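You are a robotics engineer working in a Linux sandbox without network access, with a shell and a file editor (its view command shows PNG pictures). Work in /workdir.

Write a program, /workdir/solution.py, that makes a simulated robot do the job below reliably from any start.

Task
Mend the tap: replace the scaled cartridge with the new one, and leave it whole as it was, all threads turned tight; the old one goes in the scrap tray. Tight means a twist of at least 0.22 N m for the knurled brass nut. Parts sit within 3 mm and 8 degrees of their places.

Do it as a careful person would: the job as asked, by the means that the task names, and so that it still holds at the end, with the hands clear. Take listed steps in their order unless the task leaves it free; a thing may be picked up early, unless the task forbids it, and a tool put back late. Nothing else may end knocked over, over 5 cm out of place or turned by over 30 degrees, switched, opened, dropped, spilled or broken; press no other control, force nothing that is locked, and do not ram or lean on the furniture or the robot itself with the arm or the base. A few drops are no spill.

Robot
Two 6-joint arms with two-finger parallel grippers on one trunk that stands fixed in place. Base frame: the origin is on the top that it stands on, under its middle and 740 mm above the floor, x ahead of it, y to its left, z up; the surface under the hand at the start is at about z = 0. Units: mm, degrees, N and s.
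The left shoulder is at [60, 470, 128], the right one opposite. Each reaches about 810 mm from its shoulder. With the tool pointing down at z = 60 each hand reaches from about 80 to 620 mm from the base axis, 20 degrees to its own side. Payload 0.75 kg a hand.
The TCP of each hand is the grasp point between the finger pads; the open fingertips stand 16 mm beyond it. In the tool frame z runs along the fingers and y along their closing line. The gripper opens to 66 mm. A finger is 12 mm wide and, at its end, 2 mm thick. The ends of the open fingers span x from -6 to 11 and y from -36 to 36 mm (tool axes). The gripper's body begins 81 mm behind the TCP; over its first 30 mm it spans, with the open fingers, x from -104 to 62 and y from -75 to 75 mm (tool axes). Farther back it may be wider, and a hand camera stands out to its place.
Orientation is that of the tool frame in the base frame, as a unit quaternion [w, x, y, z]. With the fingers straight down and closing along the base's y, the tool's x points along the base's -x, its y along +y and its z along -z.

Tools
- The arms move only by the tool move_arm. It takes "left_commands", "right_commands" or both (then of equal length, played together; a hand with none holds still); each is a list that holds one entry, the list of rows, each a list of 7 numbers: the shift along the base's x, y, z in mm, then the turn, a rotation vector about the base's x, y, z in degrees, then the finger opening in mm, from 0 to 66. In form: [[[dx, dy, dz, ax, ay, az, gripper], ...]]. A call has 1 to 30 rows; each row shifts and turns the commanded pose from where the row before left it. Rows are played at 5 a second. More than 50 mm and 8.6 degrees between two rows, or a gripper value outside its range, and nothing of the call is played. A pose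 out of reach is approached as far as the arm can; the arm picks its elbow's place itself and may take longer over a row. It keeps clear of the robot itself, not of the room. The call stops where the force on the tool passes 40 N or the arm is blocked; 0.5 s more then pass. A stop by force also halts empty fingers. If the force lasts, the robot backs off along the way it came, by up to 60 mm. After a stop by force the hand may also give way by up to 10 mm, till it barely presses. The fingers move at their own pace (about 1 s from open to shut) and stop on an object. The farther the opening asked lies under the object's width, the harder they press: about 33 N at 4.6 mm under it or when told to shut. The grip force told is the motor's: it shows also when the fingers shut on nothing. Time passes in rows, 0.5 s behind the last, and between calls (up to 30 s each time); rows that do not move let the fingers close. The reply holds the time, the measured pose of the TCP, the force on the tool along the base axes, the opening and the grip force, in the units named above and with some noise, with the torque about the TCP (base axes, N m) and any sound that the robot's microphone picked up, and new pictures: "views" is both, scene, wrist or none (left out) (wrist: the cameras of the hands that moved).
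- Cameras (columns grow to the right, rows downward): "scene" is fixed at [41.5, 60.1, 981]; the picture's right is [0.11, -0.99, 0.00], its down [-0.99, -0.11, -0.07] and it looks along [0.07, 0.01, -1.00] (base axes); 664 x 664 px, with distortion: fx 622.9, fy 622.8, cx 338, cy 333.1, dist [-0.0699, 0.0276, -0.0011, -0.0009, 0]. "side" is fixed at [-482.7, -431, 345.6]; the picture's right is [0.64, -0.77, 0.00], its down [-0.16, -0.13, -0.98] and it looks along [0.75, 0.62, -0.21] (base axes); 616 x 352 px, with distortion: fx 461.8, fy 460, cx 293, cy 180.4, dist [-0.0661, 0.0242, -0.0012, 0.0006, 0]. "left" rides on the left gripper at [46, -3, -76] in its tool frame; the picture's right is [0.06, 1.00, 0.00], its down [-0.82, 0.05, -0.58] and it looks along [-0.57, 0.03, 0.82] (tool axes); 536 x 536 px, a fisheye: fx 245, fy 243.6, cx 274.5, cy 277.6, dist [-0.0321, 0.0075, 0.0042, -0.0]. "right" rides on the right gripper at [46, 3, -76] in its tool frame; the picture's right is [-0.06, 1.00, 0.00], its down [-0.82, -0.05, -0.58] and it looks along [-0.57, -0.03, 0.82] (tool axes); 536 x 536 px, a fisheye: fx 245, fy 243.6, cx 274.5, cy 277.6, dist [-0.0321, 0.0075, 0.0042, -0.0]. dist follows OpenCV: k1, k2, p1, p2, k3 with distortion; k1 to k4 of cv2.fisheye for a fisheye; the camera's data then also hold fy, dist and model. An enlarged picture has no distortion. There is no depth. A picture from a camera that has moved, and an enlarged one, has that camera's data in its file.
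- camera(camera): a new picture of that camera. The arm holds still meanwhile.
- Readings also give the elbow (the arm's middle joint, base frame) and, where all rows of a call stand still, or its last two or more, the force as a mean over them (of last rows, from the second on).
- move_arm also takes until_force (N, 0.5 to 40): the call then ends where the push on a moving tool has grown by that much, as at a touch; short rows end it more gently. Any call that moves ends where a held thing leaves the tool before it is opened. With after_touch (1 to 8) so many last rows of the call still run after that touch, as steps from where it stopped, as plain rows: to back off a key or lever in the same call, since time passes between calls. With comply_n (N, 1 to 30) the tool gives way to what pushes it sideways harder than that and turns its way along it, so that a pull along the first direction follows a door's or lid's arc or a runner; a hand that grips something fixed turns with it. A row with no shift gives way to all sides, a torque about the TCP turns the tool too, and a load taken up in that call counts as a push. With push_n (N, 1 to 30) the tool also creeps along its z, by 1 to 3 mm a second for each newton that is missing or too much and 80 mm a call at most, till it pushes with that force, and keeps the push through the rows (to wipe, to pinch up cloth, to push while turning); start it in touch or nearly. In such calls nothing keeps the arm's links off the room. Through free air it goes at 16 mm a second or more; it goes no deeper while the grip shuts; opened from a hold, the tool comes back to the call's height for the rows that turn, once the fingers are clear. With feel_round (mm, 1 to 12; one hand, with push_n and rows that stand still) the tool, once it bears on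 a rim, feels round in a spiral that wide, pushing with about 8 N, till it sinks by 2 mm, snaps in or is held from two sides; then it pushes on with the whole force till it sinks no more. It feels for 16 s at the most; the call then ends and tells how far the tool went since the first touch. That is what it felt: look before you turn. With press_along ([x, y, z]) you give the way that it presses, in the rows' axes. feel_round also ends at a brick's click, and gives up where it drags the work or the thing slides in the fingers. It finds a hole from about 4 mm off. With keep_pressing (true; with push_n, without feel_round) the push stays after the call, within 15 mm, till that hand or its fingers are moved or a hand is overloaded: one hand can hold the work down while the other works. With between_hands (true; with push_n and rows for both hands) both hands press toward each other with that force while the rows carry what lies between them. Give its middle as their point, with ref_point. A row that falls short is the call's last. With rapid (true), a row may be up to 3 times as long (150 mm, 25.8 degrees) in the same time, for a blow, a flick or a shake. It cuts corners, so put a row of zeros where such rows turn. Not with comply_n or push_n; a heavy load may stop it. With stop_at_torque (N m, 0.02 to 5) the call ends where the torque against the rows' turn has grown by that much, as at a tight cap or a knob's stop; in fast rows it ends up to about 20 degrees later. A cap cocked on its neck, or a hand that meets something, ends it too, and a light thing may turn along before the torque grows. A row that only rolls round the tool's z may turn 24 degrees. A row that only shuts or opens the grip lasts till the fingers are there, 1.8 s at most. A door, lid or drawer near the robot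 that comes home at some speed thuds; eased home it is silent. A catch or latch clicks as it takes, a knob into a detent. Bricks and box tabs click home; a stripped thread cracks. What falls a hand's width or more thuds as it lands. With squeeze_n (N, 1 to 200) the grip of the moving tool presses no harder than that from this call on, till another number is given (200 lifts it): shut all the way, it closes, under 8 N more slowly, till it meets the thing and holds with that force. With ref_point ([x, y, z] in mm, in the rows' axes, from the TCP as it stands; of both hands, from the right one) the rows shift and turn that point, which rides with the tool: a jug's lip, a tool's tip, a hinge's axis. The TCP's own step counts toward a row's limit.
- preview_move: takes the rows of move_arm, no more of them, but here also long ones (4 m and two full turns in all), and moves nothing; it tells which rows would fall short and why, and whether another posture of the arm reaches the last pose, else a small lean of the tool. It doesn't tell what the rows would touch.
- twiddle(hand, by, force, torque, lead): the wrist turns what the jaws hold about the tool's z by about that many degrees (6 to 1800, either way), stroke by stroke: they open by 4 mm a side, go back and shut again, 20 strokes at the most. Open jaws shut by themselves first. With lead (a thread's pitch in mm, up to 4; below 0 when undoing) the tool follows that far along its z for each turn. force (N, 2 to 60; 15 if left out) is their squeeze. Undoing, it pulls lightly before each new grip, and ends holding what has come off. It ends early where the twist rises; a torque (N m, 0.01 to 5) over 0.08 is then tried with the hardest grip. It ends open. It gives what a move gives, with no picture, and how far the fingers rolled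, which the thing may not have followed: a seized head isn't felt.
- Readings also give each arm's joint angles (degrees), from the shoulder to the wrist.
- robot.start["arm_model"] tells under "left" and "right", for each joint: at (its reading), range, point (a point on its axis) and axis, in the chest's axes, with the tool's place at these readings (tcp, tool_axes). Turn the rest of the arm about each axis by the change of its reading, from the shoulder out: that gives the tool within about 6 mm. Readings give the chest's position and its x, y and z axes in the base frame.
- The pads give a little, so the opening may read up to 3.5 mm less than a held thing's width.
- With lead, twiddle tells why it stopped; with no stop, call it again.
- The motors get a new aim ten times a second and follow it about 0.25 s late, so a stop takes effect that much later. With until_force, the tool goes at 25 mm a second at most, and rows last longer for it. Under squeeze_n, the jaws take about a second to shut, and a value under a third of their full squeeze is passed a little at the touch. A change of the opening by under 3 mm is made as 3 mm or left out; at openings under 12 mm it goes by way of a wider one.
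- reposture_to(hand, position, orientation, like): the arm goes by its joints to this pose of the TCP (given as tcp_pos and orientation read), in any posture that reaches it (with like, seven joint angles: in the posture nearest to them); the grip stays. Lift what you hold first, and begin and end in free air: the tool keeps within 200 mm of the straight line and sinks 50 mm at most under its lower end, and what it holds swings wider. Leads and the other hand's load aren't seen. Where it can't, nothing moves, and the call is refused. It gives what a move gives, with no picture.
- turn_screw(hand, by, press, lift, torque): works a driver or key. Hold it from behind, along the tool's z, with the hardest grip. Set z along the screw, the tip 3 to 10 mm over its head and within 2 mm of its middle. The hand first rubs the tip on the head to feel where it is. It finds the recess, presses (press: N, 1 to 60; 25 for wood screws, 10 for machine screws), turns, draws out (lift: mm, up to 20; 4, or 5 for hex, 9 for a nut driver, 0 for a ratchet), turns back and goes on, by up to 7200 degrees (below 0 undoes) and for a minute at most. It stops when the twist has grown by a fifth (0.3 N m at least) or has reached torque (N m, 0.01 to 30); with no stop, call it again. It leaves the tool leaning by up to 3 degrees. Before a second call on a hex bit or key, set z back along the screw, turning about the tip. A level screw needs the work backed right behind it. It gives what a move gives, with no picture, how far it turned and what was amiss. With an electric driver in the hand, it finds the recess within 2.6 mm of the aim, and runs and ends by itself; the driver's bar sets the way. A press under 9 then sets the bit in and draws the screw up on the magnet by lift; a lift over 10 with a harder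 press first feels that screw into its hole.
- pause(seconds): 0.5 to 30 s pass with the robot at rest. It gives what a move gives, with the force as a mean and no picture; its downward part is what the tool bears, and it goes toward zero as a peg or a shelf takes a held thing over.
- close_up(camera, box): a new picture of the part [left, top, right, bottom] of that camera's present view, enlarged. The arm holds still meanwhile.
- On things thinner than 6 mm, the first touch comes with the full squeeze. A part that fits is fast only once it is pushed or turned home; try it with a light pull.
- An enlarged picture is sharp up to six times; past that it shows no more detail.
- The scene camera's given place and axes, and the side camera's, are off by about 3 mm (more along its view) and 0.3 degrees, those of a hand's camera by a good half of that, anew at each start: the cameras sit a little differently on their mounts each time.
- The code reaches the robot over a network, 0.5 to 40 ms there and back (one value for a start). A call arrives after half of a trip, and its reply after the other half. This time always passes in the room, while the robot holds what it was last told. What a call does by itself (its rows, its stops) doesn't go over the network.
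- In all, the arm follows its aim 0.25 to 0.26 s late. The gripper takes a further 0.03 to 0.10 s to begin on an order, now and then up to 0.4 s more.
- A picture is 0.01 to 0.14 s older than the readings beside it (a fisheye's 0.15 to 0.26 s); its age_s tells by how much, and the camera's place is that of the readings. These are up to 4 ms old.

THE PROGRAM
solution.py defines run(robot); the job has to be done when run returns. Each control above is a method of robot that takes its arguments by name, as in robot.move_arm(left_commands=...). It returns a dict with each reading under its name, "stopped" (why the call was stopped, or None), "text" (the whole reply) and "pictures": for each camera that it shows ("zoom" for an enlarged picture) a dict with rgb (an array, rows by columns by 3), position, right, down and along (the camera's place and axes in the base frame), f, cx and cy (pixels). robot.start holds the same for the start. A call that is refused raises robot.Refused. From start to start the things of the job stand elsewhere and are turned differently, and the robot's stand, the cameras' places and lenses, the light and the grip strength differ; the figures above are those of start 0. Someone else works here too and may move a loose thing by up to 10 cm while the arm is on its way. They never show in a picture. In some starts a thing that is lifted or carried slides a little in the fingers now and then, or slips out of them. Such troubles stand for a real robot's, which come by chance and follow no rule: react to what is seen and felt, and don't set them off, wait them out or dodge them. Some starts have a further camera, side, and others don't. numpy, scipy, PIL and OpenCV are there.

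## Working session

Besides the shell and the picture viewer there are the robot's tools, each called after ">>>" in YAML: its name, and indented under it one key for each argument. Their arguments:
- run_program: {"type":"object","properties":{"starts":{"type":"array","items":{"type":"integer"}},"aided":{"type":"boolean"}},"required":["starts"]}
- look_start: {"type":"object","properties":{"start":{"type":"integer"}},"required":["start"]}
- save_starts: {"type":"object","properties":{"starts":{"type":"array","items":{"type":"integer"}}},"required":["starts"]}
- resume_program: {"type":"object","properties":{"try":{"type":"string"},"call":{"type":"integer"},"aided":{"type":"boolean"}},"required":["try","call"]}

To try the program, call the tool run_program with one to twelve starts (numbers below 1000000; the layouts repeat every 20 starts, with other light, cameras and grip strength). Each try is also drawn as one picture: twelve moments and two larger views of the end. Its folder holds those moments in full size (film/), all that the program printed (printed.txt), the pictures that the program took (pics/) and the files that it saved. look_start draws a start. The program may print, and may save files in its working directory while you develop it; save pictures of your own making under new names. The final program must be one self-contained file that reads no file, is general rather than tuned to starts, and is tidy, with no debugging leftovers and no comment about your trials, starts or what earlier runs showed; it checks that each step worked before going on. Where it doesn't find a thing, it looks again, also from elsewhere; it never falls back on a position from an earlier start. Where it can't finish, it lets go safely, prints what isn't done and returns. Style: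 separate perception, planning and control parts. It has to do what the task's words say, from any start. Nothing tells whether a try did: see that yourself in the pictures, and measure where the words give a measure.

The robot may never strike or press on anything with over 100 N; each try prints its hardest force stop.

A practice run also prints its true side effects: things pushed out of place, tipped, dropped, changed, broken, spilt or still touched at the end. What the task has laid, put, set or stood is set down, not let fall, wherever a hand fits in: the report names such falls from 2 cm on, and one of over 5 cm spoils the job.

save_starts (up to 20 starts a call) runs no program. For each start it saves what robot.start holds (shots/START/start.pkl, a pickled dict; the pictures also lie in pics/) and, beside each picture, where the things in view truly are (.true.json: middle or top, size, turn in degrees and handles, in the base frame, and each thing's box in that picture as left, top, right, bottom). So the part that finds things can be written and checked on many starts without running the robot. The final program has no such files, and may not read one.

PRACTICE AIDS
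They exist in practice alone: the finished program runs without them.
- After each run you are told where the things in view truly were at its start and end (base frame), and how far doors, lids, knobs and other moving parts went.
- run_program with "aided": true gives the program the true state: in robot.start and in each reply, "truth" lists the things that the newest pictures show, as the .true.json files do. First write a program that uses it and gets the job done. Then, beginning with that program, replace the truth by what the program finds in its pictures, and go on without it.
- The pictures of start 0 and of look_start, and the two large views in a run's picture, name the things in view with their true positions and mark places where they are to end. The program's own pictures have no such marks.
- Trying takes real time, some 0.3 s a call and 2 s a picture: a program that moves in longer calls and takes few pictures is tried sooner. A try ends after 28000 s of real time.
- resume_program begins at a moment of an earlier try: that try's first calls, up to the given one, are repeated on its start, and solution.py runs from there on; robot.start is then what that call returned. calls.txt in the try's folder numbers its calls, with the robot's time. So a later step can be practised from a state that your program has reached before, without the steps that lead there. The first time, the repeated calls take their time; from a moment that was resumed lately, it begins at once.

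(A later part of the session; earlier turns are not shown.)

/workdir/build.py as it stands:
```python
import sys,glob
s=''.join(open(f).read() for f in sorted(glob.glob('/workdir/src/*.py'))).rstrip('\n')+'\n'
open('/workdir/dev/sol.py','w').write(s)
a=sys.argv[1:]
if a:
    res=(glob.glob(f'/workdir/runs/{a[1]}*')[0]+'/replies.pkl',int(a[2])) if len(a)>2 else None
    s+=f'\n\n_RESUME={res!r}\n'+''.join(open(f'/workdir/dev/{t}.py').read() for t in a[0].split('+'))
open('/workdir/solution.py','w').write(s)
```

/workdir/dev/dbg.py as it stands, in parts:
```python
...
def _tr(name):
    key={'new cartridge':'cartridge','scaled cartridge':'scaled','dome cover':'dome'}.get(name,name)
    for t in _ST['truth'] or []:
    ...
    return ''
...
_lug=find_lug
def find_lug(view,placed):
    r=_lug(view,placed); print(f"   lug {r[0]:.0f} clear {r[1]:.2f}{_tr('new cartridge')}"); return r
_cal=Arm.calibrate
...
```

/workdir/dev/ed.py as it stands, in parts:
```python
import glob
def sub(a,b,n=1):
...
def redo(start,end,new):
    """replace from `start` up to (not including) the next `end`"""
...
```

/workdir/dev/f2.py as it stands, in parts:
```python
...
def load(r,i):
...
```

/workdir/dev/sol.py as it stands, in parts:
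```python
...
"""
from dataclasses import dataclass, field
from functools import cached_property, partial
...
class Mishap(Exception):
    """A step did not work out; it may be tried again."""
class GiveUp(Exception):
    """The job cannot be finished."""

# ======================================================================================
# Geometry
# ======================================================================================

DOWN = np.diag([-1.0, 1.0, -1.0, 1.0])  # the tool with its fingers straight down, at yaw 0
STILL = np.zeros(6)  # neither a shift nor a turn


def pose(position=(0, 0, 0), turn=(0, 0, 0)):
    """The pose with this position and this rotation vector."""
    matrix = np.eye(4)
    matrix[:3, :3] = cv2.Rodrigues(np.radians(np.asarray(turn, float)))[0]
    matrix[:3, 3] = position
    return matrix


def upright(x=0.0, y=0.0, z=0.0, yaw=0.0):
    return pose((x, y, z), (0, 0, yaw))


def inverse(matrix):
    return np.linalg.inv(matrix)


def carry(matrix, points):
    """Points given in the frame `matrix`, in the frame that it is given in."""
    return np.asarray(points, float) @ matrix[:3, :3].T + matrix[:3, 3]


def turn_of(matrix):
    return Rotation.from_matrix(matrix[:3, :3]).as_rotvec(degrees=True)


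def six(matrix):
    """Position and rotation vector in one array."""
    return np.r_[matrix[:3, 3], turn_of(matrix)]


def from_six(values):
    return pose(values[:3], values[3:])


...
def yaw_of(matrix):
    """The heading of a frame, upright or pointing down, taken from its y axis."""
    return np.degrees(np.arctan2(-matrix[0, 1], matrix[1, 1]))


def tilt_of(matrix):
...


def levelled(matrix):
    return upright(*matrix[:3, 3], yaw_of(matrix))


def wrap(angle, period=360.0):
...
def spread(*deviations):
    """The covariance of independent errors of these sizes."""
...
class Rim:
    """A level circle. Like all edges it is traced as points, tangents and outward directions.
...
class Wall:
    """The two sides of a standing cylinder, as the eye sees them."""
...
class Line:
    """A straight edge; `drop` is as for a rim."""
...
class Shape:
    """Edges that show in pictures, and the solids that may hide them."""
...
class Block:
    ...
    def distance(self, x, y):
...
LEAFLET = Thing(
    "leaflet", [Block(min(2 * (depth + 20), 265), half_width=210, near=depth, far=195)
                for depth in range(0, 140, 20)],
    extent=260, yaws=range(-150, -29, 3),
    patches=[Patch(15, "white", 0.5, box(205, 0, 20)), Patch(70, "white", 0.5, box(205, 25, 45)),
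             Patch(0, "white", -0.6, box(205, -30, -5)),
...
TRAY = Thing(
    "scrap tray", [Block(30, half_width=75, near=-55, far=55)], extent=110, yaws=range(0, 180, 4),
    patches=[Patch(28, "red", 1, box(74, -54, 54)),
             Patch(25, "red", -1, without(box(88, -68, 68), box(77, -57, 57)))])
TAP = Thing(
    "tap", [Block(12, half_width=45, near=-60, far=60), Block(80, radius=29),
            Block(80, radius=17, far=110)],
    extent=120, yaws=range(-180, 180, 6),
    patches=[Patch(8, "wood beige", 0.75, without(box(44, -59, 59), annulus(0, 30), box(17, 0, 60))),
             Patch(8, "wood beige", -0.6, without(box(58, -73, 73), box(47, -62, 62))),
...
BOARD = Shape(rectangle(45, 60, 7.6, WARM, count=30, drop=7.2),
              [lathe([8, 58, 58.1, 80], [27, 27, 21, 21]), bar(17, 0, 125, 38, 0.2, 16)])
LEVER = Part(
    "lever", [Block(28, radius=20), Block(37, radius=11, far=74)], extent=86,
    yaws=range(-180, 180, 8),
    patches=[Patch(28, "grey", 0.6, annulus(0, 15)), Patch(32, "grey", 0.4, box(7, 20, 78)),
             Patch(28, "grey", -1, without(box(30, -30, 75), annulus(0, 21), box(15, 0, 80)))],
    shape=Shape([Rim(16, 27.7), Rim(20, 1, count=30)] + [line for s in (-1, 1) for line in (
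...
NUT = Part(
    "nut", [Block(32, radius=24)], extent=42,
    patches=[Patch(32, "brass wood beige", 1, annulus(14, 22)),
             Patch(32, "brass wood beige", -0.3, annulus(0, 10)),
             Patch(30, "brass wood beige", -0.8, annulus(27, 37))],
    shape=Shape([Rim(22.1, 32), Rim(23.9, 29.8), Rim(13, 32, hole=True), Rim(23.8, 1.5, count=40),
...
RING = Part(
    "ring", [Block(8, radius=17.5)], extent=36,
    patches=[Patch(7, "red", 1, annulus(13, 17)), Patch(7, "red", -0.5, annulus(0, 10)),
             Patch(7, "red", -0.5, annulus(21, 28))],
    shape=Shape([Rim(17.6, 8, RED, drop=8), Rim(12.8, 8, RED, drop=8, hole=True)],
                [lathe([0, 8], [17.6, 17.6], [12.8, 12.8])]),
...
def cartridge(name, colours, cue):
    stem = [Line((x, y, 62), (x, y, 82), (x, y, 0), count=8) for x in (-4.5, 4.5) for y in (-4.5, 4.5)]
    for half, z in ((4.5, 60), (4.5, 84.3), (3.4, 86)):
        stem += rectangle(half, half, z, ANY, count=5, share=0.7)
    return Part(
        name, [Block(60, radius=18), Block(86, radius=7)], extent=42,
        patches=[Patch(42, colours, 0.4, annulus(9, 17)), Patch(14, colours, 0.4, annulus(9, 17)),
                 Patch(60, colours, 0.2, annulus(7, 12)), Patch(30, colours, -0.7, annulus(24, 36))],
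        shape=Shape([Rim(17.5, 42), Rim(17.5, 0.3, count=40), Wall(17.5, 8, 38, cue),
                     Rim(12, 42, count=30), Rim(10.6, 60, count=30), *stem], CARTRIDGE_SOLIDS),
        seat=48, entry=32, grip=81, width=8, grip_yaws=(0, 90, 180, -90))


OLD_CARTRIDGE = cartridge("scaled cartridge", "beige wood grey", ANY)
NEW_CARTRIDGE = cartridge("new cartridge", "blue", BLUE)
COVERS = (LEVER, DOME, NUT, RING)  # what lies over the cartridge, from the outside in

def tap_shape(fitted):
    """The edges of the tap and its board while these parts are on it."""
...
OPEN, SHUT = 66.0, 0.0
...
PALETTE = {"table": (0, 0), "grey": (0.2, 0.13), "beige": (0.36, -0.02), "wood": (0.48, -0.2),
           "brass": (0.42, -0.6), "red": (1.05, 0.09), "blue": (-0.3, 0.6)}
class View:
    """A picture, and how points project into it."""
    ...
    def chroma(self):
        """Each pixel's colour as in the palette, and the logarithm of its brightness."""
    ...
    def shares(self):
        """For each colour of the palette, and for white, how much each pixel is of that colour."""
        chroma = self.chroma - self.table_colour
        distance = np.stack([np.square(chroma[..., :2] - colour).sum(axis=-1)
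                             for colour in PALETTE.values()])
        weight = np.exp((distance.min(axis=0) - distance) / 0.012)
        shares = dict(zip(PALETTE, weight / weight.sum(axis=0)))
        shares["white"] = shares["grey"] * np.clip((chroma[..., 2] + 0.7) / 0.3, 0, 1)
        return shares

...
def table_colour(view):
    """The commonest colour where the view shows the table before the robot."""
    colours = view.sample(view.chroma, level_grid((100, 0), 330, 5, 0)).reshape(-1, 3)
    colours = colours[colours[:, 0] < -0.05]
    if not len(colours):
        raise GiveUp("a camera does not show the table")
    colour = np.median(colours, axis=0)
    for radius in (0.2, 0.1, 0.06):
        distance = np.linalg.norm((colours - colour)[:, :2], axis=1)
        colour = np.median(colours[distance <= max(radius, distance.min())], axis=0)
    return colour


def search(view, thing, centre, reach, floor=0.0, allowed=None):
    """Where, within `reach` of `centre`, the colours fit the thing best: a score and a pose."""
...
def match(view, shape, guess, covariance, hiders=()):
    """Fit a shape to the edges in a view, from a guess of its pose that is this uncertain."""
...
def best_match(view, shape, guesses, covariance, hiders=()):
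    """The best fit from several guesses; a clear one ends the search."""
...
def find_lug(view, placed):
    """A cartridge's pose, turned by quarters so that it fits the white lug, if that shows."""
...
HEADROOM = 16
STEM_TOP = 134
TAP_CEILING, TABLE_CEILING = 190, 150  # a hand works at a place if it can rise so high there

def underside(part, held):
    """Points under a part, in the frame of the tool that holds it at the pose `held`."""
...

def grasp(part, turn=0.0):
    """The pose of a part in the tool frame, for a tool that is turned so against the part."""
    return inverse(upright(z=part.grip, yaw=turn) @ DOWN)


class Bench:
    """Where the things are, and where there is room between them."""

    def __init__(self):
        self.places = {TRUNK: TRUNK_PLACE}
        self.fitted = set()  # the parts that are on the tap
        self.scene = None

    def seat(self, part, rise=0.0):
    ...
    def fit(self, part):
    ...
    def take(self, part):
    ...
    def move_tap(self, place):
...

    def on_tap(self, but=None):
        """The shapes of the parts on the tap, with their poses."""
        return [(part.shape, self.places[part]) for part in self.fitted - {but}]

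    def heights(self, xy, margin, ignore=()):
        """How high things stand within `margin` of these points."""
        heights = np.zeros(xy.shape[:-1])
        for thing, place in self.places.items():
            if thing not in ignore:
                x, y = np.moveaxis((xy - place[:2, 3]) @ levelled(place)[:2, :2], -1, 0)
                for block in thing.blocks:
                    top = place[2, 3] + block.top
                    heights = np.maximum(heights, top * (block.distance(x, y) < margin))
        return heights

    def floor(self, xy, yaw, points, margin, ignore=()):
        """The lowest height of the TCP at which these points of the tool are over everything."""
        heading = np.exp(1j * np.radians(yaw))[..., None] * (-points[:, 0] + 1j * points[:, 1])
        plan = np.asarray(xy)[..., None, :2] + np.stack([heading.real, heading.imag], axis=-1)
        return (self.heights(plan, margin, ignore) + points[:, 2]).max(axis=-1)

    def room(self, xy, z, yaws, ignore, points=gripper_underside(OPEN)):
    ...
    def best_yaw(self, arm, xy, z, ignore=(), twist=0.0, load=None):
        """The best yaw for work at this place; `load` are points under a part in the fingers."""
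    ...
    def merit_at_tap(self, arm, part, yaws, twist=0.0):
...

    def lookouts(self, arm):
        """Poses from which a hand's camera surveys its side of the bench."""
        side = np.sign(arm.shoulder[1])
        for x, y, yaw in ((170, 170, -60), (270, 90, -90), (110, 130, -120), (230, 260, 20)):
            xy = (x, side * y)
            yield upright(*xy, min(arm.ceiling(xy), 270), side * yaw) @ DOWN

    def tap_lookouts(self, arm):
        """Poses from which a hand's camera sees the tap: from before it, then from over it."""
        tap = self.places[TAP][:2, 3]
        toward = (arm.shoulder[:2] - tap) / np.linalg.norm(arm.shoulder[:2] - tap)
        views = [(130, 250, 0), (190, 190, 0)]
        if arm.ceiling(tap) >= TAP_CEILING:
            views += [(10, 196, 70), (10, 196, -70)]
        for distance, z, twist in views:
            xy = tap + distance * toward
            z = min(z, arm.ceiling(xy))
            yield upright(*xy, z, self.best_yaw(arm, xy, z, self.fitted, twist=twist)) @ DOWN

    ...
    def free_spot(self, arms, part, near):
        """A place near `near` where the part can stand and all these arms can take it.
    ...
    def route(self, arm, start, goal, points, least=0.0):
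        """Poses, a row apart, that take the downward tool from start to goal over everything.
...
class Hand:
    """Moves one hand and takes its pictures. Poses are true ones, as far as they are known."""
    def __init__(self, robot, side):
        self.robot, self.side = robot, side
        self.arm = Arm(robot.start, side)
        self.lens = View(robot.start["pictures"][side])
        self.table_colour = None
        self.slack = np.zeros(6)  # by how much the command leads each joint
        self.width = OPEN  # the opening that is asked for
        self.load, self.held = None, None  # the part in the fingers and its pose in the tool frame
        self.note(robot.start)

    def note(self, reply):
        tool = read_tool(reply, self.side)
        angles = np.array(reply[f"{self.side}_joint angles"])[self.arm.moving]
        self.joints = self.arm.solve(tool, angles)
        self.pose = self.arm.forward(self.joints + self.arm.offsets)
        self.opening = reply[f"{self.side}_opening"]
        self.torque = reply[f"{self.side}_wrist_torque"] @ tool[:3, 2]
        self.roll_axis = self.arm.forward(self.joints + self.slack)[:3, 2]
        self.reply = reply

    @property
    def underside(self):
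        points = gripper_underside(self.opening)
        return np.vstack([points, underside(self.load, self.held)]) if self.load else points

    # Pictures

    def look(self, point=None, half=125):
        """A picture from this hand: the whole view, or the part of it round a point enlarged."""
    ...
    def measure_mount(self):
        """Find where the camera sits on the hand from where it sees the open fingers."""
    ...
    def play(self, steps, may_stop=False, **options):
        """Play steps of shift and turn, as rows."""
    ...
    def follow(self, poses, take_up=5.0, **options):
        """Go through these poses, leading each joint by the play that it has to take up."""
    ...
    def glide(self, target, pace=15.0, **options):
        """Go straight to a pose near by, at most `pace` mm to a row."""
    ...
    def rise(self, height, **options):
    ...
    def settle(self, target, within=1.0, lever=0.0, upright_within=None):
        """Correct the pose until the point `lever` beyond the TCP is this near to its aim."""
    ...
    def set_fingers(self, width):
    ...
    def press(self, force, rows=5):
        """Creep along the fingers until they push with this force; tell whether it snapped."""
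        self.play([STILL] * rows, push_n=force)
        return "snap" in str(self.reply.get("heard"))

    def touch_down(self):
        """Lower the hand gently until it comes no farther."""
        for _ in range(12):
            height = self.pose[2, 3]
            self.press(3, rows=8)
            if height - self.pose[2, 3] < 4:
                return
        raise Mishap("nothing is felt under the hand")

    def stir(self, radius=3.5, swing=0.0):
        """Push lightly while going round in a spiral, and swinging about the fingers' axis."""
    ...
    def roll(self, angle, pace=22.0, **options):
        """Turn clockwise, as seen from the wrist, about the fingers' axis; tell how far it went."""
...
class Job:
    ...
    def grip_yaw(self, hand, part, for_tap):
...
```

```bash
cd /workdir/dev; python - <<'E'
from ed import *
sub("""    stem = [Line((x, y, 62), (x, y, 82), (x, y, 0), count=8) for x in (-4.5, 4.5) for y in (-4.5, 4.5)]
    for half, z in ((4.5, 60), (4.5, 84.3), (3.4, 86)):
""","""    flats = (-4.57, 4.57)
    stem = [Line((x, y, 62), (x, y, 82), (x, y, 0), count=8) for x in flats for y in flats]
    for half, z in ((4.57, 60), (4.57, 84.3), (3.4, 86)):
""")
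sub("""Shape([Rim(17.5, 42), Rim(17.5, 0.3, count=40), Wall(17.5, 8, 38, cue),
                     Rim(12, 42, count=30), Rim(10.6, 60, count=30), *stem]""","""Shape([Rim(17.65, 42), Rim(17.65, 0.3, count=40), Wall(17.65, 8, 38, cue),
                     Rim(12.1, 42, count=30), Rim(10.7, 60, count=30), *stem]""")
sub("""        self.reply = reply

""","""        self.reply = reply
        self.snapped |= "snap" in str(reply.get("heard"))

    @property
    def load_pose(self):
        return self.pose @ self.held

""")
sub("""        self.note(robot.start)
""","""        self.snapped = False  # whether a part has been heard to snap home
        self.note(robot.start)
""")
redo('''        """Creep along the fingers until''','    def touch_down','''        """Creep along the fingers, by 2 mm a second for each newton short of this force."""
        self.play([STILL] * rows, push_n=force)

''')
sub('''    def on_tap(self, but=None):
        """The shapes of the parts on the tap, with their poses."""
        return [(part.shape, self.places[part]) for part in self.fitted - {but}]
''','''    def on_tap(self, but=None):
        """The shapes of the parts on the tap, with their poses."""
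        return [(part.shape, self.places[part]) for part in self.fitted - {but}]

    def hiders(self, part):
        """What may hide a part that is on the tap or over it."""
        return [(BOARD, self.places[TAP]), *self.on_tap(but=part)]

    def at_tap(self, place, within=25):
        return np.linalg.norm(place[:2, 3] - self.places[TAP][:2, 3]) < within

    def in_tray(self, place):
        x, y, _ = carry(inverse(self.places[TRAY]), place[:3, 3])
        return abs(x) < 68 and abs(y) < 48

    def hover(self, part, yaw):
        """The pose from which a hand looks down on a part."""
        place = self.places[part]
        top = max(place[2, 3] + part.height, STEM_TOP if part in self.fitted else 0)
        return upright(*place[:2, 3], top + 34, yaw) @ DOWN
''')
sub('''    def lookouts(self, arm):''','''    def grip_yaw(self, arm, part, for_tap):
        """The best yaw for taking a part, and for bringing it to the tap if that is to follow."""
        place = self.places[part]
        turns = np.array(part.grip_yaws or range(-180, 180, 10), float)
        yaws = yaw_of(place) + turns
        if part in self.fitted:
            return yaws[self.merit_at_tap(arm, part, yaws).argmax()]
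        merit = self.merit(arm, place[:2, 3], part.grip, yaws, {part})
        if for_tap and part.grip_yaws:
            merit += self.merit_at_tap(arm, part, yaw_of(self.places[TAP]) + turns)
        return yaws[merit.argmax()]

    def lookouts(self, arm):''')
open('/workdir/src/f2_crew.py','w').write('''class Crew:
    """The two hands, of which only one is out over the bench at a time."""

    def __init__(self, robot, bench):
        self.bench = bench
        self.hands = [Hand(robot, side) for side in ("left", "right")]
        self.busy = None

    @staticmethod
    def home(hand):
        return upright(*hand.arm.shoulder[:2] + [210, 0], 320) @ DOWN

    def use(self, hand):
        """Make room for this hand by sending the other one home."""
        if self.busy not in (None, hand):
            self.travel(self.busy, self.home(self.busy), least=200)
        self.busy = hand

    def travel(self, hand, goal, least=0.0):
        self.use(hand)
        hand.follow(self.bench.route(hand.arm, hand.pose, goal, hand.underside, least))

    def nearest(self, place):
        """The hand that has the most height to spare at a place; the left one if both have."""
        return max(self.hands, key=lambda hand: hand.arm.ceiling(place[:2, 3])
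                   + 20 * (hand.side == "left"))

    def able(self, *places):
        """The hands that can work at all these places, the one that is out already first."""
        def reaches(hand, place):
            need = TAP_CEILING if self.bench.at_tap(place) else TABLE_CEILING
            ceiling = hand.arm.ceiling(place[:2, 3])
            return ceiling >= need or (hand is self.nearest(place) and ceiling >= need - 70)

        hands = [hand for hand in self.hands if all(reaches(hand, place) for place in places)]
        return sorted(hands, key=lambda hand: hand is not self.busy)


''')
open('/workdir/src/g1_scout.py','w').write('''# ======================================================================================
# The job: looking for things
# ======================================================================================

FOUND, AGREED = 0.45, 0.55  # the least score of a search and the least support of a match


class Scout:
    """Takes the cameras to the things and keeps the bench's record of them up to date."""

    def __init__(self, robot, bench, crew):
        self.robot, self.bench, self.crew = robot, bench, crew
        self.tap_deviations = (7, 7, 5)  # how well the tap's x, y and yaw are known

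    # Rough places, by colour

    def look_at_scene(self):
        view = View(self.robot.camera(camera="scene")["pictures"]["scene"])
        first = self.bench.scene
        view.table_colour = first.table_colour if first else table_colour(view)
        return view

    def spot(self, view, thing, centre=(180, 0), reach=420):
        """Search a view for a thing that stands on the table: its place, or None."""
        bench = self.bench
        beneath = {thing, TRAY if thing is OLD_CARTRIDGE else None} | bench.fitted
        score, place = search(view, thing, np.array(centre), reach,
                              allowed=lambda xy: bench.heights(xy, 5, beneath) == 0)
        return place if score > FOUND else None

    def hunt(self, thing):
        """Look for a thing with the hands' cameras, from one place after another."""
        for hand in sorted(self.crew.hands, key=lambda hand: hand is not self.crew.busy):
            for goal in self.bench.lookouts(hand.arm):
                self.crew.travel(hand, goal, least=goal[2, 3])
                place = self.spot(hand.look(), thing)
                if place is not None:
                    return place
        raise GiveUp(f"the {thing.name} is nowhere to be seen")

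    def find_again(self, hand, thing, near):
        """Look for a thing that is not where it was: round about, from above, then everywhere."""
        goal = upright(*near[:2], min(hand.arm.ceiling(near), 190), yaw_of(hand.pose)) @ DOWN
        self.crew.travel(hand, goal, least=goal[2, 3])
        place = self.spot(hand.look(), thing, near[:2], 150)
        if place is None:
            self.crew.use(None)
            place = self.spot(self.look_at_scene(), thing, near[:2], 300)
        self.bench.places[thing] = self.hunt(thing) if place is None else place

    def refresh(self):
        """See from above whether the tray or the new cartridge has been moved."""
        view, places = self.look_at_scene(), self.bench.places
        for thing in (TRAY, NEW_CARTRIDGE):
            if thing in places and thing not in self.bench.fitted:
                place = self.spot(view, thing, places[thing][:2, 3], 130)
                if place is not None and distance(place, places[thing]) > 25:
                    places[thing] = place

    def survey(self):
        bench, crew = self.bench, self.crew
        for hand in crew.hands:
            hand.glide(crew.home(hand), pace=30)
            hand.table_colour = table_colour(hand.look())
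        bench.scene = self.look_at_scene()
        for thing in (LEAFLET, TAP, TRAY, NEW_CARTRIDGE):
            region = ((480, 150), 330) if thing is LEAFLET else ()
            place = self.spot(bench.scene, thing, *region)
            if place is not None:
                bench.places[thing] = place
        if TAP not in bench.places:
            self.tap_deviations = (25, 25, 10)
        for thing in (TAP, TRAY, NEW_CARTRIDGE):
            if thing not in bench.places:
                bench.places[thing] = self.hunt(thing)
        for part in (*COVERS, OLD_CARTRIDGE):
            bench.fit(part)
        self.calibrate(crew.nearest(bench.places[TAP]))

    # The errors of the arms

    def calibrate(self, hand):
        """Learn the errors of an arm's readings by looking at the tap from several places."""
        bench, arm = self.bench, hand.arm
        expected = bench.places[TAP]
        hand.width = OPEN
        for goal in bench.tap_lookouts(arm):
            self.crew.travel(hand, goal, least=goal[2, 3])
            if arm.mount is arm.given_mount:
                hand.measure_mount()
            guess = bench.places[TAP]
            if not arm.sightings:
                score, guess = search(hand.look(), TAP, guess[:2, 3], 80)
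                if score < FOUND:
                    continue
            view = hand.look(guess[:3, 3] + [0, 0, 50])
            if not arm.sightings:
                guess = match(view, BOARD, guess, spread(3, 3, 10, 3, 3, 4), bench.on_tap()).pose
            self.sight_tap(hand, view, guess, spread(3, 3, 3, 0.7, 0.7, 1), expected)
        if not arm.sightings:
            raise Mishap("the tap cannot be made out")
        self.tap_deviations = (0.01, 0.01, 0.01)

    def sight_tap(self, hand, view, guess, covariance, expected):
        bench = self.bench
        hiders = bench.on_tap() + ([(hand.load.shape, hand.load_pose)] if hand.load else [])
        seen = match(view, tap_shape(bench.fitted), guess, covariance, hiders)
        if seen.support > AGREED:
            bench.move_tap(hand.arm.calibrate(view, seen, expected, self.tap_deviations))
            hand.place(view)

    # Exact poses, by edges

    def see_on_tap(self, hand, part):
        """Measure where a part sits on the tap, with the hand over it; tell whether it is there."""
        bench = self.bench
        view = hand.look(carry(bench.seat(part), [0, 0, part.height / 2]))
        seen = match(view, part.shape, bench.places.get(part, bench.seat(part)),
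                     spread(1.5, 1.5, 2, 0.3, 0.3, 2), bench.hiders(part))
        if seen.support < AGREED:
            guesses = [bench.seat(part, rise) for rise in np.arange(0, part.entry + 4, 5)]
            seen = best_match(view, part.shape, guesses, spread(2, 2, 3, 3, 3, 5), bench.hiders(part))
        if seen.support > AGREED:
            bench.fitted.add(part)
            bench.places[part] = levelled(seen.pose)
        return seen.support > AGREED

    def see_on_table(self, hand, part):
        """Measure where a part stands, with the hand over its last known place."""
        known = self.bench.places[part]
        view = hand.look(carry(known, [0, 0, part.height / 2]))
        guess = search(view, part, known[:2, 3], 25, floor=known[2, 3])[1]
        if part is not LEVER:
            guess = upright(*guess[:3, 3], yaw_of(known))
        turns = (0, 30, -30) if part in CARTRIDGES else (0,)
        seen = best_match(view, part.shape, [guess @ upright(yaw=turn) for turn in turns],
                          spread(2, 2, 3, 0.5, 0.5, 7))
        if seen.support < AGREED:
            self.find_again(hand, part, known[:2, 3])
            raise Mishap(f"the {part.name} is not where it was")
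        self.bench.places[part] = levelled(seen.pose)
        return view

    def read_lug(self, hand):
        """Find how the new cartridge is turned, looking from several sides if need be."""
        bench, part = self.bench, NEW_CARTRIDGE
        for twist in (0, 110, -110, 50, -50):
            xy = bench.places[part][:2, 3]
            yaw = bench.best_yaw(hand.arm, xy, part.height + 34, {part}, twist=twist)
            self.crew.travel(hand, bench.hover(part, yaw), least=120)
            place = find_lug(self.see_on_table(hand, part), bench.places[part])
            if place is not None:
                bench.places[part] = place
                return
        raise Mishap("the lug of the new cartridge does not show")

    def see_load(self, hand):
        """Measure how the part lies in the fingers; the view, or None if it is not made out."""
        part, hiders = hand.load, self.bench.hiders(hand.load)
        view = hand.look(carry(hand.load_pose, [0, 0, part.height / 2]))
        # The part may shift along the pads and swing about the line between them.
        into_part = np.transpose([six(inverse(hand.held) @ from_six(unit / 100) @ hand.held) * 100
                                  for unit in np.eye(6)])
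        covariance = into_part @ spread(2.5, 1, 3, 1, 4, 2) @ into_part.T
        seen = match(view, part.shape, hand.load_pose, covariance, hiders)
        if seen.support < AGREED + 0.1:
            guesses = [hand.pose @ pose((x, 0, z), (0, swing, 0)) @ hand.held
                       for z in (0, 7, 14) for x in (0, -7, 7) for swing in (0, -15, 15)]
            seen = best_match(view, part.shape, guesses, covariance, hiders)
        if seen.support < AGREED:
            return None
        hand.held = inverse(hand.pose) @ seen.pose
        return view

    def find_lost(self, hand, part):
        """Look for a part that has left the fingers: on the tap, then on the table."""
        bench, near = self.bench, hand.pose[:2, 3]
        bench.take(part)
        if bench.at_tap(hand.pose, within=50):
            above = upright(*bench.places[TAP][:2, 3], 190, yaw_of(hand.pose)) @ DOWN
            self.crew.travel(hand, above, least=190)
            if self.see_on_tap(hand, part):
                return
        self.find_again(hand, part, near)


''')
sub("def levelled(matrix):",'''def distance(one, other):
    """How far apart two poses are in plan."""
    return np.linalg.norm(one[:2, 3] - other[:2, 3])


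def levelled(matrix):''')
sub("return np.linalg.norm(place[:2, 3] - self.places[TAP][:2, 3]) < within","return distance(place, self.places[TAP]) < within")
sub("""        distance = np.stack([np.square(chroma[..., :2] - colour).sum(axis=-1)
                             for colour in PALETTE.values()])
        weight = np.exp((distance.min(axis=0) - distance) / 0.012)""","""        miss = np.stack([np.square(chroma[..., :2] - colour).sum(axis=-1)
                         for colour in PALETTE.values()])
        weight = np.exp((miss.min(axis=0) - miss) / 0.012)""")
sub("""        distance = np.linalg.norm((colours - colour)[:, :2], axis=1)
        colour = np.median(colours[distance <= max(radius, distance.min())], axis=0)""","""        miss = np.linalg.norm((colours - colour)[:, :2], axis=1)
        colour = np.median(colours[miss <= max(radius, miss.min())], axis=0)""")
sub("""        for distance, z, twist in views:
            xy = tap + distance * toward""","""        for away, z, twist in views:
            xy = tap + away * toward""")
sub("COVERS = (LEVER","CARTRIDGES = (OLD_CARTRIDGE, NEW_CARTRIDGE)\nCOVERS = (LEVER")
import os; os.remove('/workdir/src/g_job.py')
open('/workdir/src/g2_job.py','w').write('''# ======================================================================================
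# The job: handling things
# ======================================================================================

ATTEMPTS = 8
PITCH = 1.33  # of the nut's thread
TIGHT = 0.45  # N m as read, which takes in the friction of the wrist
TRAY_FLOOR = 4


class Mender:
    def __init__(self, robot):
        self.bench = Bench()
        self.crew = Crew(robot, self.bench)
        self.scout = Scout(robot, self.bench, self.crew)

    def steps(self):
        yield "find the things", self.scout.survey
        for part in COVERS:
            yield f"take off the {part.name}", partial(self.take_off, part)
        yield "put the scaled cartridge into the scrap tray", self.scrap
        for part in (NEW_CARTRIDGE, *COVERS[::-1]):
            yield f"fit the {part.name}", partial(self.put_on, part)
        yield "move the hands clear", partial(self.crew.use, None)

    def attempt(self, step):
        """Do a step; after a mishap, put things in order and do it again."""
        for count in range(ATTEMPTS):
            try:
                if count:
                    self.recover()
                return step()
            except Mishap as mishap:
                print(f"  {mishap}")
        raise GiveUp("it went wrong again and again")

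    def empty_hand(self):
        """Get the hand that is out empty and clear; tell which part has to be looked for."""
        hand, bench = self.crew.busy, self.bench
        if hand is None:
            return None
        part = hand.load
        if part and hand.opening > 4:
            if part not in bench.places:
                if bench.at_tap(hand.pose):
                    self.lift(hand, STEM_TOP)
                self.park(hand, hand.pose[:2, 3])
                return None
            hand.touch_down()
        self.release(hand)
        hand.rise(max(min(hand.arm.ceiling(hand.pose[:2, 3]), 190) - hand.pose[2, 3], 0))
        return part

    def recover(self):
        part = self.empty_hand()
        if part:
            self.scout.find_lost(self.crew.busy, part)

    # Picking up and setting down

    def pick(self, hand, part, for_tap=False):
        """Take a part from the tap or from the table, and lift it clear."""
        bench, scout = self.bench, self.scout
        if not hand.arm.sightings:
            scout.calibrate(hand)
        fitted = part in bench.fitted
        screwed = fitted and part is NUT
        hand.width = min(part.width + 24, OPEN)
        if part is NEW_CARTRIDGE and for_tap and not fitted:
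            scout.read_lug(hand)
        yaw = bench.stroke(hand.arm)[0] if screwed else bench.grip_yaw(hand.arm, part, for_tap)
        self.crew.travel(hand, bench.hover(part, yaw), least=120)
        if not fitted:
            scout.see_on_table(hand, part)
        elif not scout.see_on_tap(hand, part):
            raise Mishap(f"the {part.name} does not show on the tap")
        place = bench.places[part]
        if fitted and abs(place[2, 3] - part.seat) < 2.5:
            place[2, 3] = part.seat
        if part.grip_yaws:
            yaw += wrap(yaw_of(place) - yaw, 90)
        goal = upright(*place[:2, 3], place[2, 3] + part.grip, yaw) @ DOWN
        hand.settle(bench.hover(part, yaw), within=2.5)
        hand.glide(upright(z=3) @ goal, pace=10)
        hand.settle(goal, within=1.2, upright_within=1.0)
        hand.load, hand.held = part, inverse(goal) @ place
        self.take_hold(hand)
        if screwed:
            self.unscrew(hand)
        if fitted and part is RING:
            self.leave_cartridge(hand)
        self.lift(hand, (NECK_TOP if part in CARTRIDGES else STEM_TOP) if fitted else 0)
        self.check_hold(hand)
        bench.take(part)

    def leave_cartridge(self, hand):
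        """Raise the ring a little and make sure that the cartridge under it does not follow."""
        bench = self.bench
        hand.rise(8, pace=4)
        bench.places[RING] = hand.load_pose
        for part in bench.fitted.intersection(CARTRIDGES):
            if self.scout.see_on_tap(hand, part) and bench.places[part][2, 3] > part.seat + 4:
                bench.fit(part)
                raise Mishap("the fingers have caught the cartridge as well as the ring")

    @staticmethod
    def lift(hand, over):
        """Raise the hand until its load is clear of this height."""
        height = max(over + 14 + hand.held[2, 3], hand.pose[2, 3])
        hand.glide(upright(*hand.pose[:2, 3], height, yaw_of(hand.pose)) @ DOWN, pace=8)

    def take_hold(self, hand):
        hand.set_fingers(SHUT)
        self.check_hold(hand)

    @staticmethod
    def check_hold(hand):
        if abs(hand.opening - hand.load.width) > 3:
            raise Mishap(f"the {hand.load.name} is not between the fingers as it should be")

    @staticmethod
    def release(hand):
        hand.play([np.array([0, 0, 2.5, 0, 0, 0])])
        hand.set_fingers(hand.opening + 20)
        hand.load = None

    def set_down(self, hand, xy, floor=0.0):
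        """Stand the part that the hand holds at this place."""
        bench, part = self.bench, hand.load
        self.scout.see_load(hand)
        hand.glide(upright(*xy, floor + 12, yaw_of(hand.load_pose)) @ inverse(hand.held), pace=10)
        hand.touch_down()
        place = upright(*hand.load_pose[:2, 3], floor, yaw_of(hand.load_pose))
        self.release(hand)
        bench.places[part] = place
        hand.glide(bench.hover(part, yaw_of(hand.pose)))
        self.scout.see_on_table(hand, part)

    def park(self, hand, near, others=()):
        """Stand the hand's load at a free place that the other hands given reach as well."""
        bench, part = self.bench, hand.load
        self.scout.refresh()
        xy = bench.free_spot([each.arm for each in (hand, *others)], part, near)
        twist = hand.arm.twist(hand.pose[:2, 3], yaw_of(hand.pose))
        yaw = bench.best_yaw(hand.arm, xy, part.grip, twist=twist, load=underside(part, hand.held))
        self.crew.travel(hand, upright(*xy, hand.held[2, 3] + 24, yaw) @ DOWN)
        self.set_down(hand, xy)

    def fetch(self, part, goal, for_tap=False):
        """Get a part into a hand that reaches the goal, by way of the table if need be."""
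        crew, places = self.crew, self.bench.places
        takers, givers = crew.able(goal), crew.able(places[part])
        if not (takers and givers):
            raise GiveUp(f"the {part.name} or the place for it is out of reach")
        if not crew.able(places[part], goal):
            between = (places[part][:2, 3] + goal[:2, 3]) / 2
            self.pick(givers[0], part)
            self.park(givers[0], between, takers[:1])
        hand = next(iter(crew.able(places[part], goal)), takers[0])
        self.pick(hand, part, for_tap)
        return hand

    # The nut

    def regrip(self, hand, yaw):
        """Open the fingers round the nut, turn the wrist to this yaw and take hold again."""
        hand.set_fingers(OPEN)
        arm, xy = hand.arm, hand.pose[:2, 3]
        hand.roll(arm.twist(xy, yaw_of(hand.pose)) - arm.twist(xy, yaw))
        middle = self.bench.seat(NUT, NUT.proud / 2 + NUT.grip)[:3, 3]
        hand.settle(upright(*middle, yaw) @ DOWN, within=1.3)
        self.take_hold(hand)

    def unscrew(self, hand):
        bench = self.bench
        low, high = bench.stroke(hand.arm)
        to_go = 360 * (NUT.seat + NUT.proud - bench.places[NUT][2, 3]) / PITCH + 60
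        for stroke in range(20):
            if to_go < 0:
                height = hand.pose[2, 3]
                hand.rise(10, pace=4)
                if hand.pose[2, 3] - height > 6:
                    return
                hand.rise(-8, take_up=0)
            if stroke:
                self.regrip(hand, low)
            to_go -= hand.roll(low - high)
        raise Mishap("the nut does not come off")

    def screw(self, hand):
        low, high = self.bench.stroke(hand.arm)
        hand.roll(min(high - low, 150), pace=15, push_n=3)
        self.bench.fit(NUT)
        for _ in range(24):
            self.regrip(hand, high)
            hand.roll(high - low, pace=10, stop_at_torque=0.15)
            if hand.reply["stopped"]:
                self.regrip(hand, high)
                for _ in range(20):
                    hand.play([np.r_[0, 0, 0, 3 * hand.roll_axis], STILL, STILL])
                    if -hand.torque > TIGHT:
                        return
        raise Mishap("the nut does not come tight")

    # The steps

    def take_off(self, part):
        if part in self.bench.fitted:
            tap = self.bench.places[TAP]
            hand = self.crew.nearest(tap)
            self.pick(hand, part)
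            self.park(hand, tap[:2, 3])

    def scrap(self):
        bench, part = self.bench, OLD_CARTRIDGE
        if bench.in_tray(bench.places[part]):
            return
        self.scout.refresh()
        hand = self.fetch(part, bench.places[TRAY])
        for _ in range(4):
            known = bench.places[TRAY]
            yaw = bench.best_yaw(hand.arm, known[:2, 3], part.grip, {TRAY})
            self.crew.travel(hand, upright(*known[:2, 3], part.grip + 55, yaw) @ DOWN)
            place = self.scout.spot(hand.look(), TRAY, known[:2, 3], 130)
            if place is None:
                raise Mishap("the scrap tray is not where it was")
            bench.places[TRAY] = place
            if distance(place, known) < 15:
                self.set_down(hand, place[:2, 3], TRAY_FLOOR)
                break
        if part not in bench.places or not bench.in_tray(bench.places[part]):
            raise Mishap("the scaled cartridge is not in the scrap tray")

    def line_up(self, hand):
        """Bring the hand's load upright over its seat, just short of where it may touch."""
        bench, part = self.bench, hand.load
        tap = bench.places[TAP]
        if part.grip_yaws:
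            yaw = yaw_of(tap) - yaw_of(hand.load_pose) + yaw_of(hand.pose)
        elif part is NUT:
            yaw = bench.stroke(hand.arm)[1]
        else:
            yaws = np.arange(-180, 180, 10.0)
            yaw = yaws[bench.merit_at_tap(hand.arm, part, yaws).argmax()]
        over = NECK_TOP if part in CARTRIDGES else STEM_TOP
        self.crew.travel(hand, upright(*tap[:2, 3], over + 18 + part.grip, yaw) @ DOWN)
        view = self.scout.see_load(hand)
        if view is None or not firmly_held(part, hand.held):
            raise Mishap(f"the {part.name} has shifted in the fingers")
        self.scout.sight_tap(hand, view, tap, spread(1, 1, 1.5, 0.3, 0.3, 0.5), tap)
        turn = 0 if part.grip_yaws else yaw_of(hand.load_pose) - yaw_of(tap)
        goal = bench.seat(part) @ upright(yaw=turn) @ inverse(hand.held)
        hand.settle(upright(z=over + 10 - part.seat) @ goal, within=1.5, lever=part.grip)
        hand.glide(upright(z=part.entry + 5) @ goal, pace=6)
        hand.settle(upright(z=part.entry + 4) @ goal, within=0.8, lever=part.grip)

    def feel_in(self, hand):
        """Lower the load onto the tap, working it in where it catches."""
        part = hand.load
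        depth = part.seat + part.proud + 4
        for count in range(5):
            if count:
                hand.stir(swing=8 if part.grip_yaws and count > 1 else 0)
            hand.touch_down()
            if count and hand.load_pose[2, 3] > depth:
                self.scout.see_load(hand)
            if hand.load_pose[2, 3] < depth:
                return
        raise Mishap(f"the {part.name} does not go in")

    @staticmethod
    def snap_home(hand):
        for force in (8, 14, 19, 24, 29, 30):
            if not hand.snapped:
                hand.press(force)
        hand.press(1)
        if not hand.snapped:
            raise Mishap(f"the {hand.load.name} does not snap home")

    def put_on(self, part):
        bench = self.bench
        hand = self.fetch(part, bench.places[TAP], for_tap=True)
        self.line_up(hand)
        hand.snapped = False
        self.feel_in(hand)
        if part is NUT:
            self.screw(hand)
        elif part.proud:
            self.snap_home(hand)
        self.release(hand)
        bench.fit(part)
        hand.glide(bench.hover(part, yaw_of(hand.pose)))
        if not self.scout.see_on_tap(hand, part) or bench.places[part][2, 3] > part.seat + 2.8:
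            raise Mishap(f"the {part.name} does not sit as it should")
        bench.fit(part)


def run(robot):
    mender = Mender(robot)
    steps = list(mender.steps())
    for index, (name, step) in enumerate(steps):
        print(name)
        try:
            mender.attempt(step)
        except (GiveUp, robot.Refused) as reason:
            print(f"Stopped: {reason}. Not done: {'; '.join(name for name, _ in steps[index:])}.")
            with suppress(Mishap, GiveUp, robot.Refused):
                mender.empty_hand()
                mender.crew.use(None)
            return
    print("The tap is mended.")
''')
sub("from dataclasses import","from contextlib import suppress\nfrom dataclasses import")
sub("STEM_TOP = 134\n","NECK_TOP, STEM_TOP = 80, 134\n")
redo("def grasp(part","class Bench",'''def firmly_held(part, held):
    """Whether a part lies near enough to the middle of the fingers, and in line with them."""
    x, _, z = carry(held, [0, 0, part.grip])
    return abs(x) < 7 and abs(z) < 8 and tilt_of(DOWN @ held) < 10


''')
s=open('dbg.py').read()
s=s.replace('''r=_lug(view,placed); print(f"   lug {r[0]:.0f} clear {r[1]:.2f}{_tr('new cartridge')}"); return r''','''r=_lug(view,placed); print(f"   lug {r is not None and yaw_of(r):.0f}{_tr('new cartridge')}"); return r''')
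open('dbg.py','w').write(s)
E
cd ..; python build.py dbg; python -m pyflakes dev/sol.py 2>&1 | head
```

```text
python3.13: No module named pyflakes
```

>>> run_program:
  starts: [4]
  aided: true

```text
start 4: the program ran to its end; ended at 588 s after 392 calls; force stops 0; side effects: none; picture: runs/030_start4/film.png
truly, at the start (base frame, mm): cartridge middle [280.0, -47.0, 43.0], turned -145.0 degrees; chrome dome cover middle [221.0, 50.0, 87.0], turned -180.0 degrees; chrome tap lever middle [221.0, 82.0, 135.0], turned -180.0 degrees; scrap tray top [211.0, -273.0, 4.0], turned -92.0 degrees; tap leaflet middle [439.0, 258.0, 133.0], turned -83.0 degrees; scrap tray middle [211.0, -273.0, 15.0], turned -92.0 degrees
truly, at the end (base frame, mm): cartridge middle [221.0, 49.0, 91.0], turned 179.0 degrees; chrome dome cover middle [221.0, 50.0, 87.0], turned 178.0 degrees; chrome tap lever middle [221.0, 82.0, 135.0], turned -180.0 degrees; scaled cartridge middle [211.0, -277.0, 47.0], turned 141.0 degrees; scrap tray top [211.0, -273.0, 4.0], turned -92.0 degrees; tap leaflet middle [439.0, 258.0, 133.0], turned -83.0 degrees; scrap tray middle [211.0, -273.0, 15.0], turned -92.0 degrees
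The tap is mended.
```

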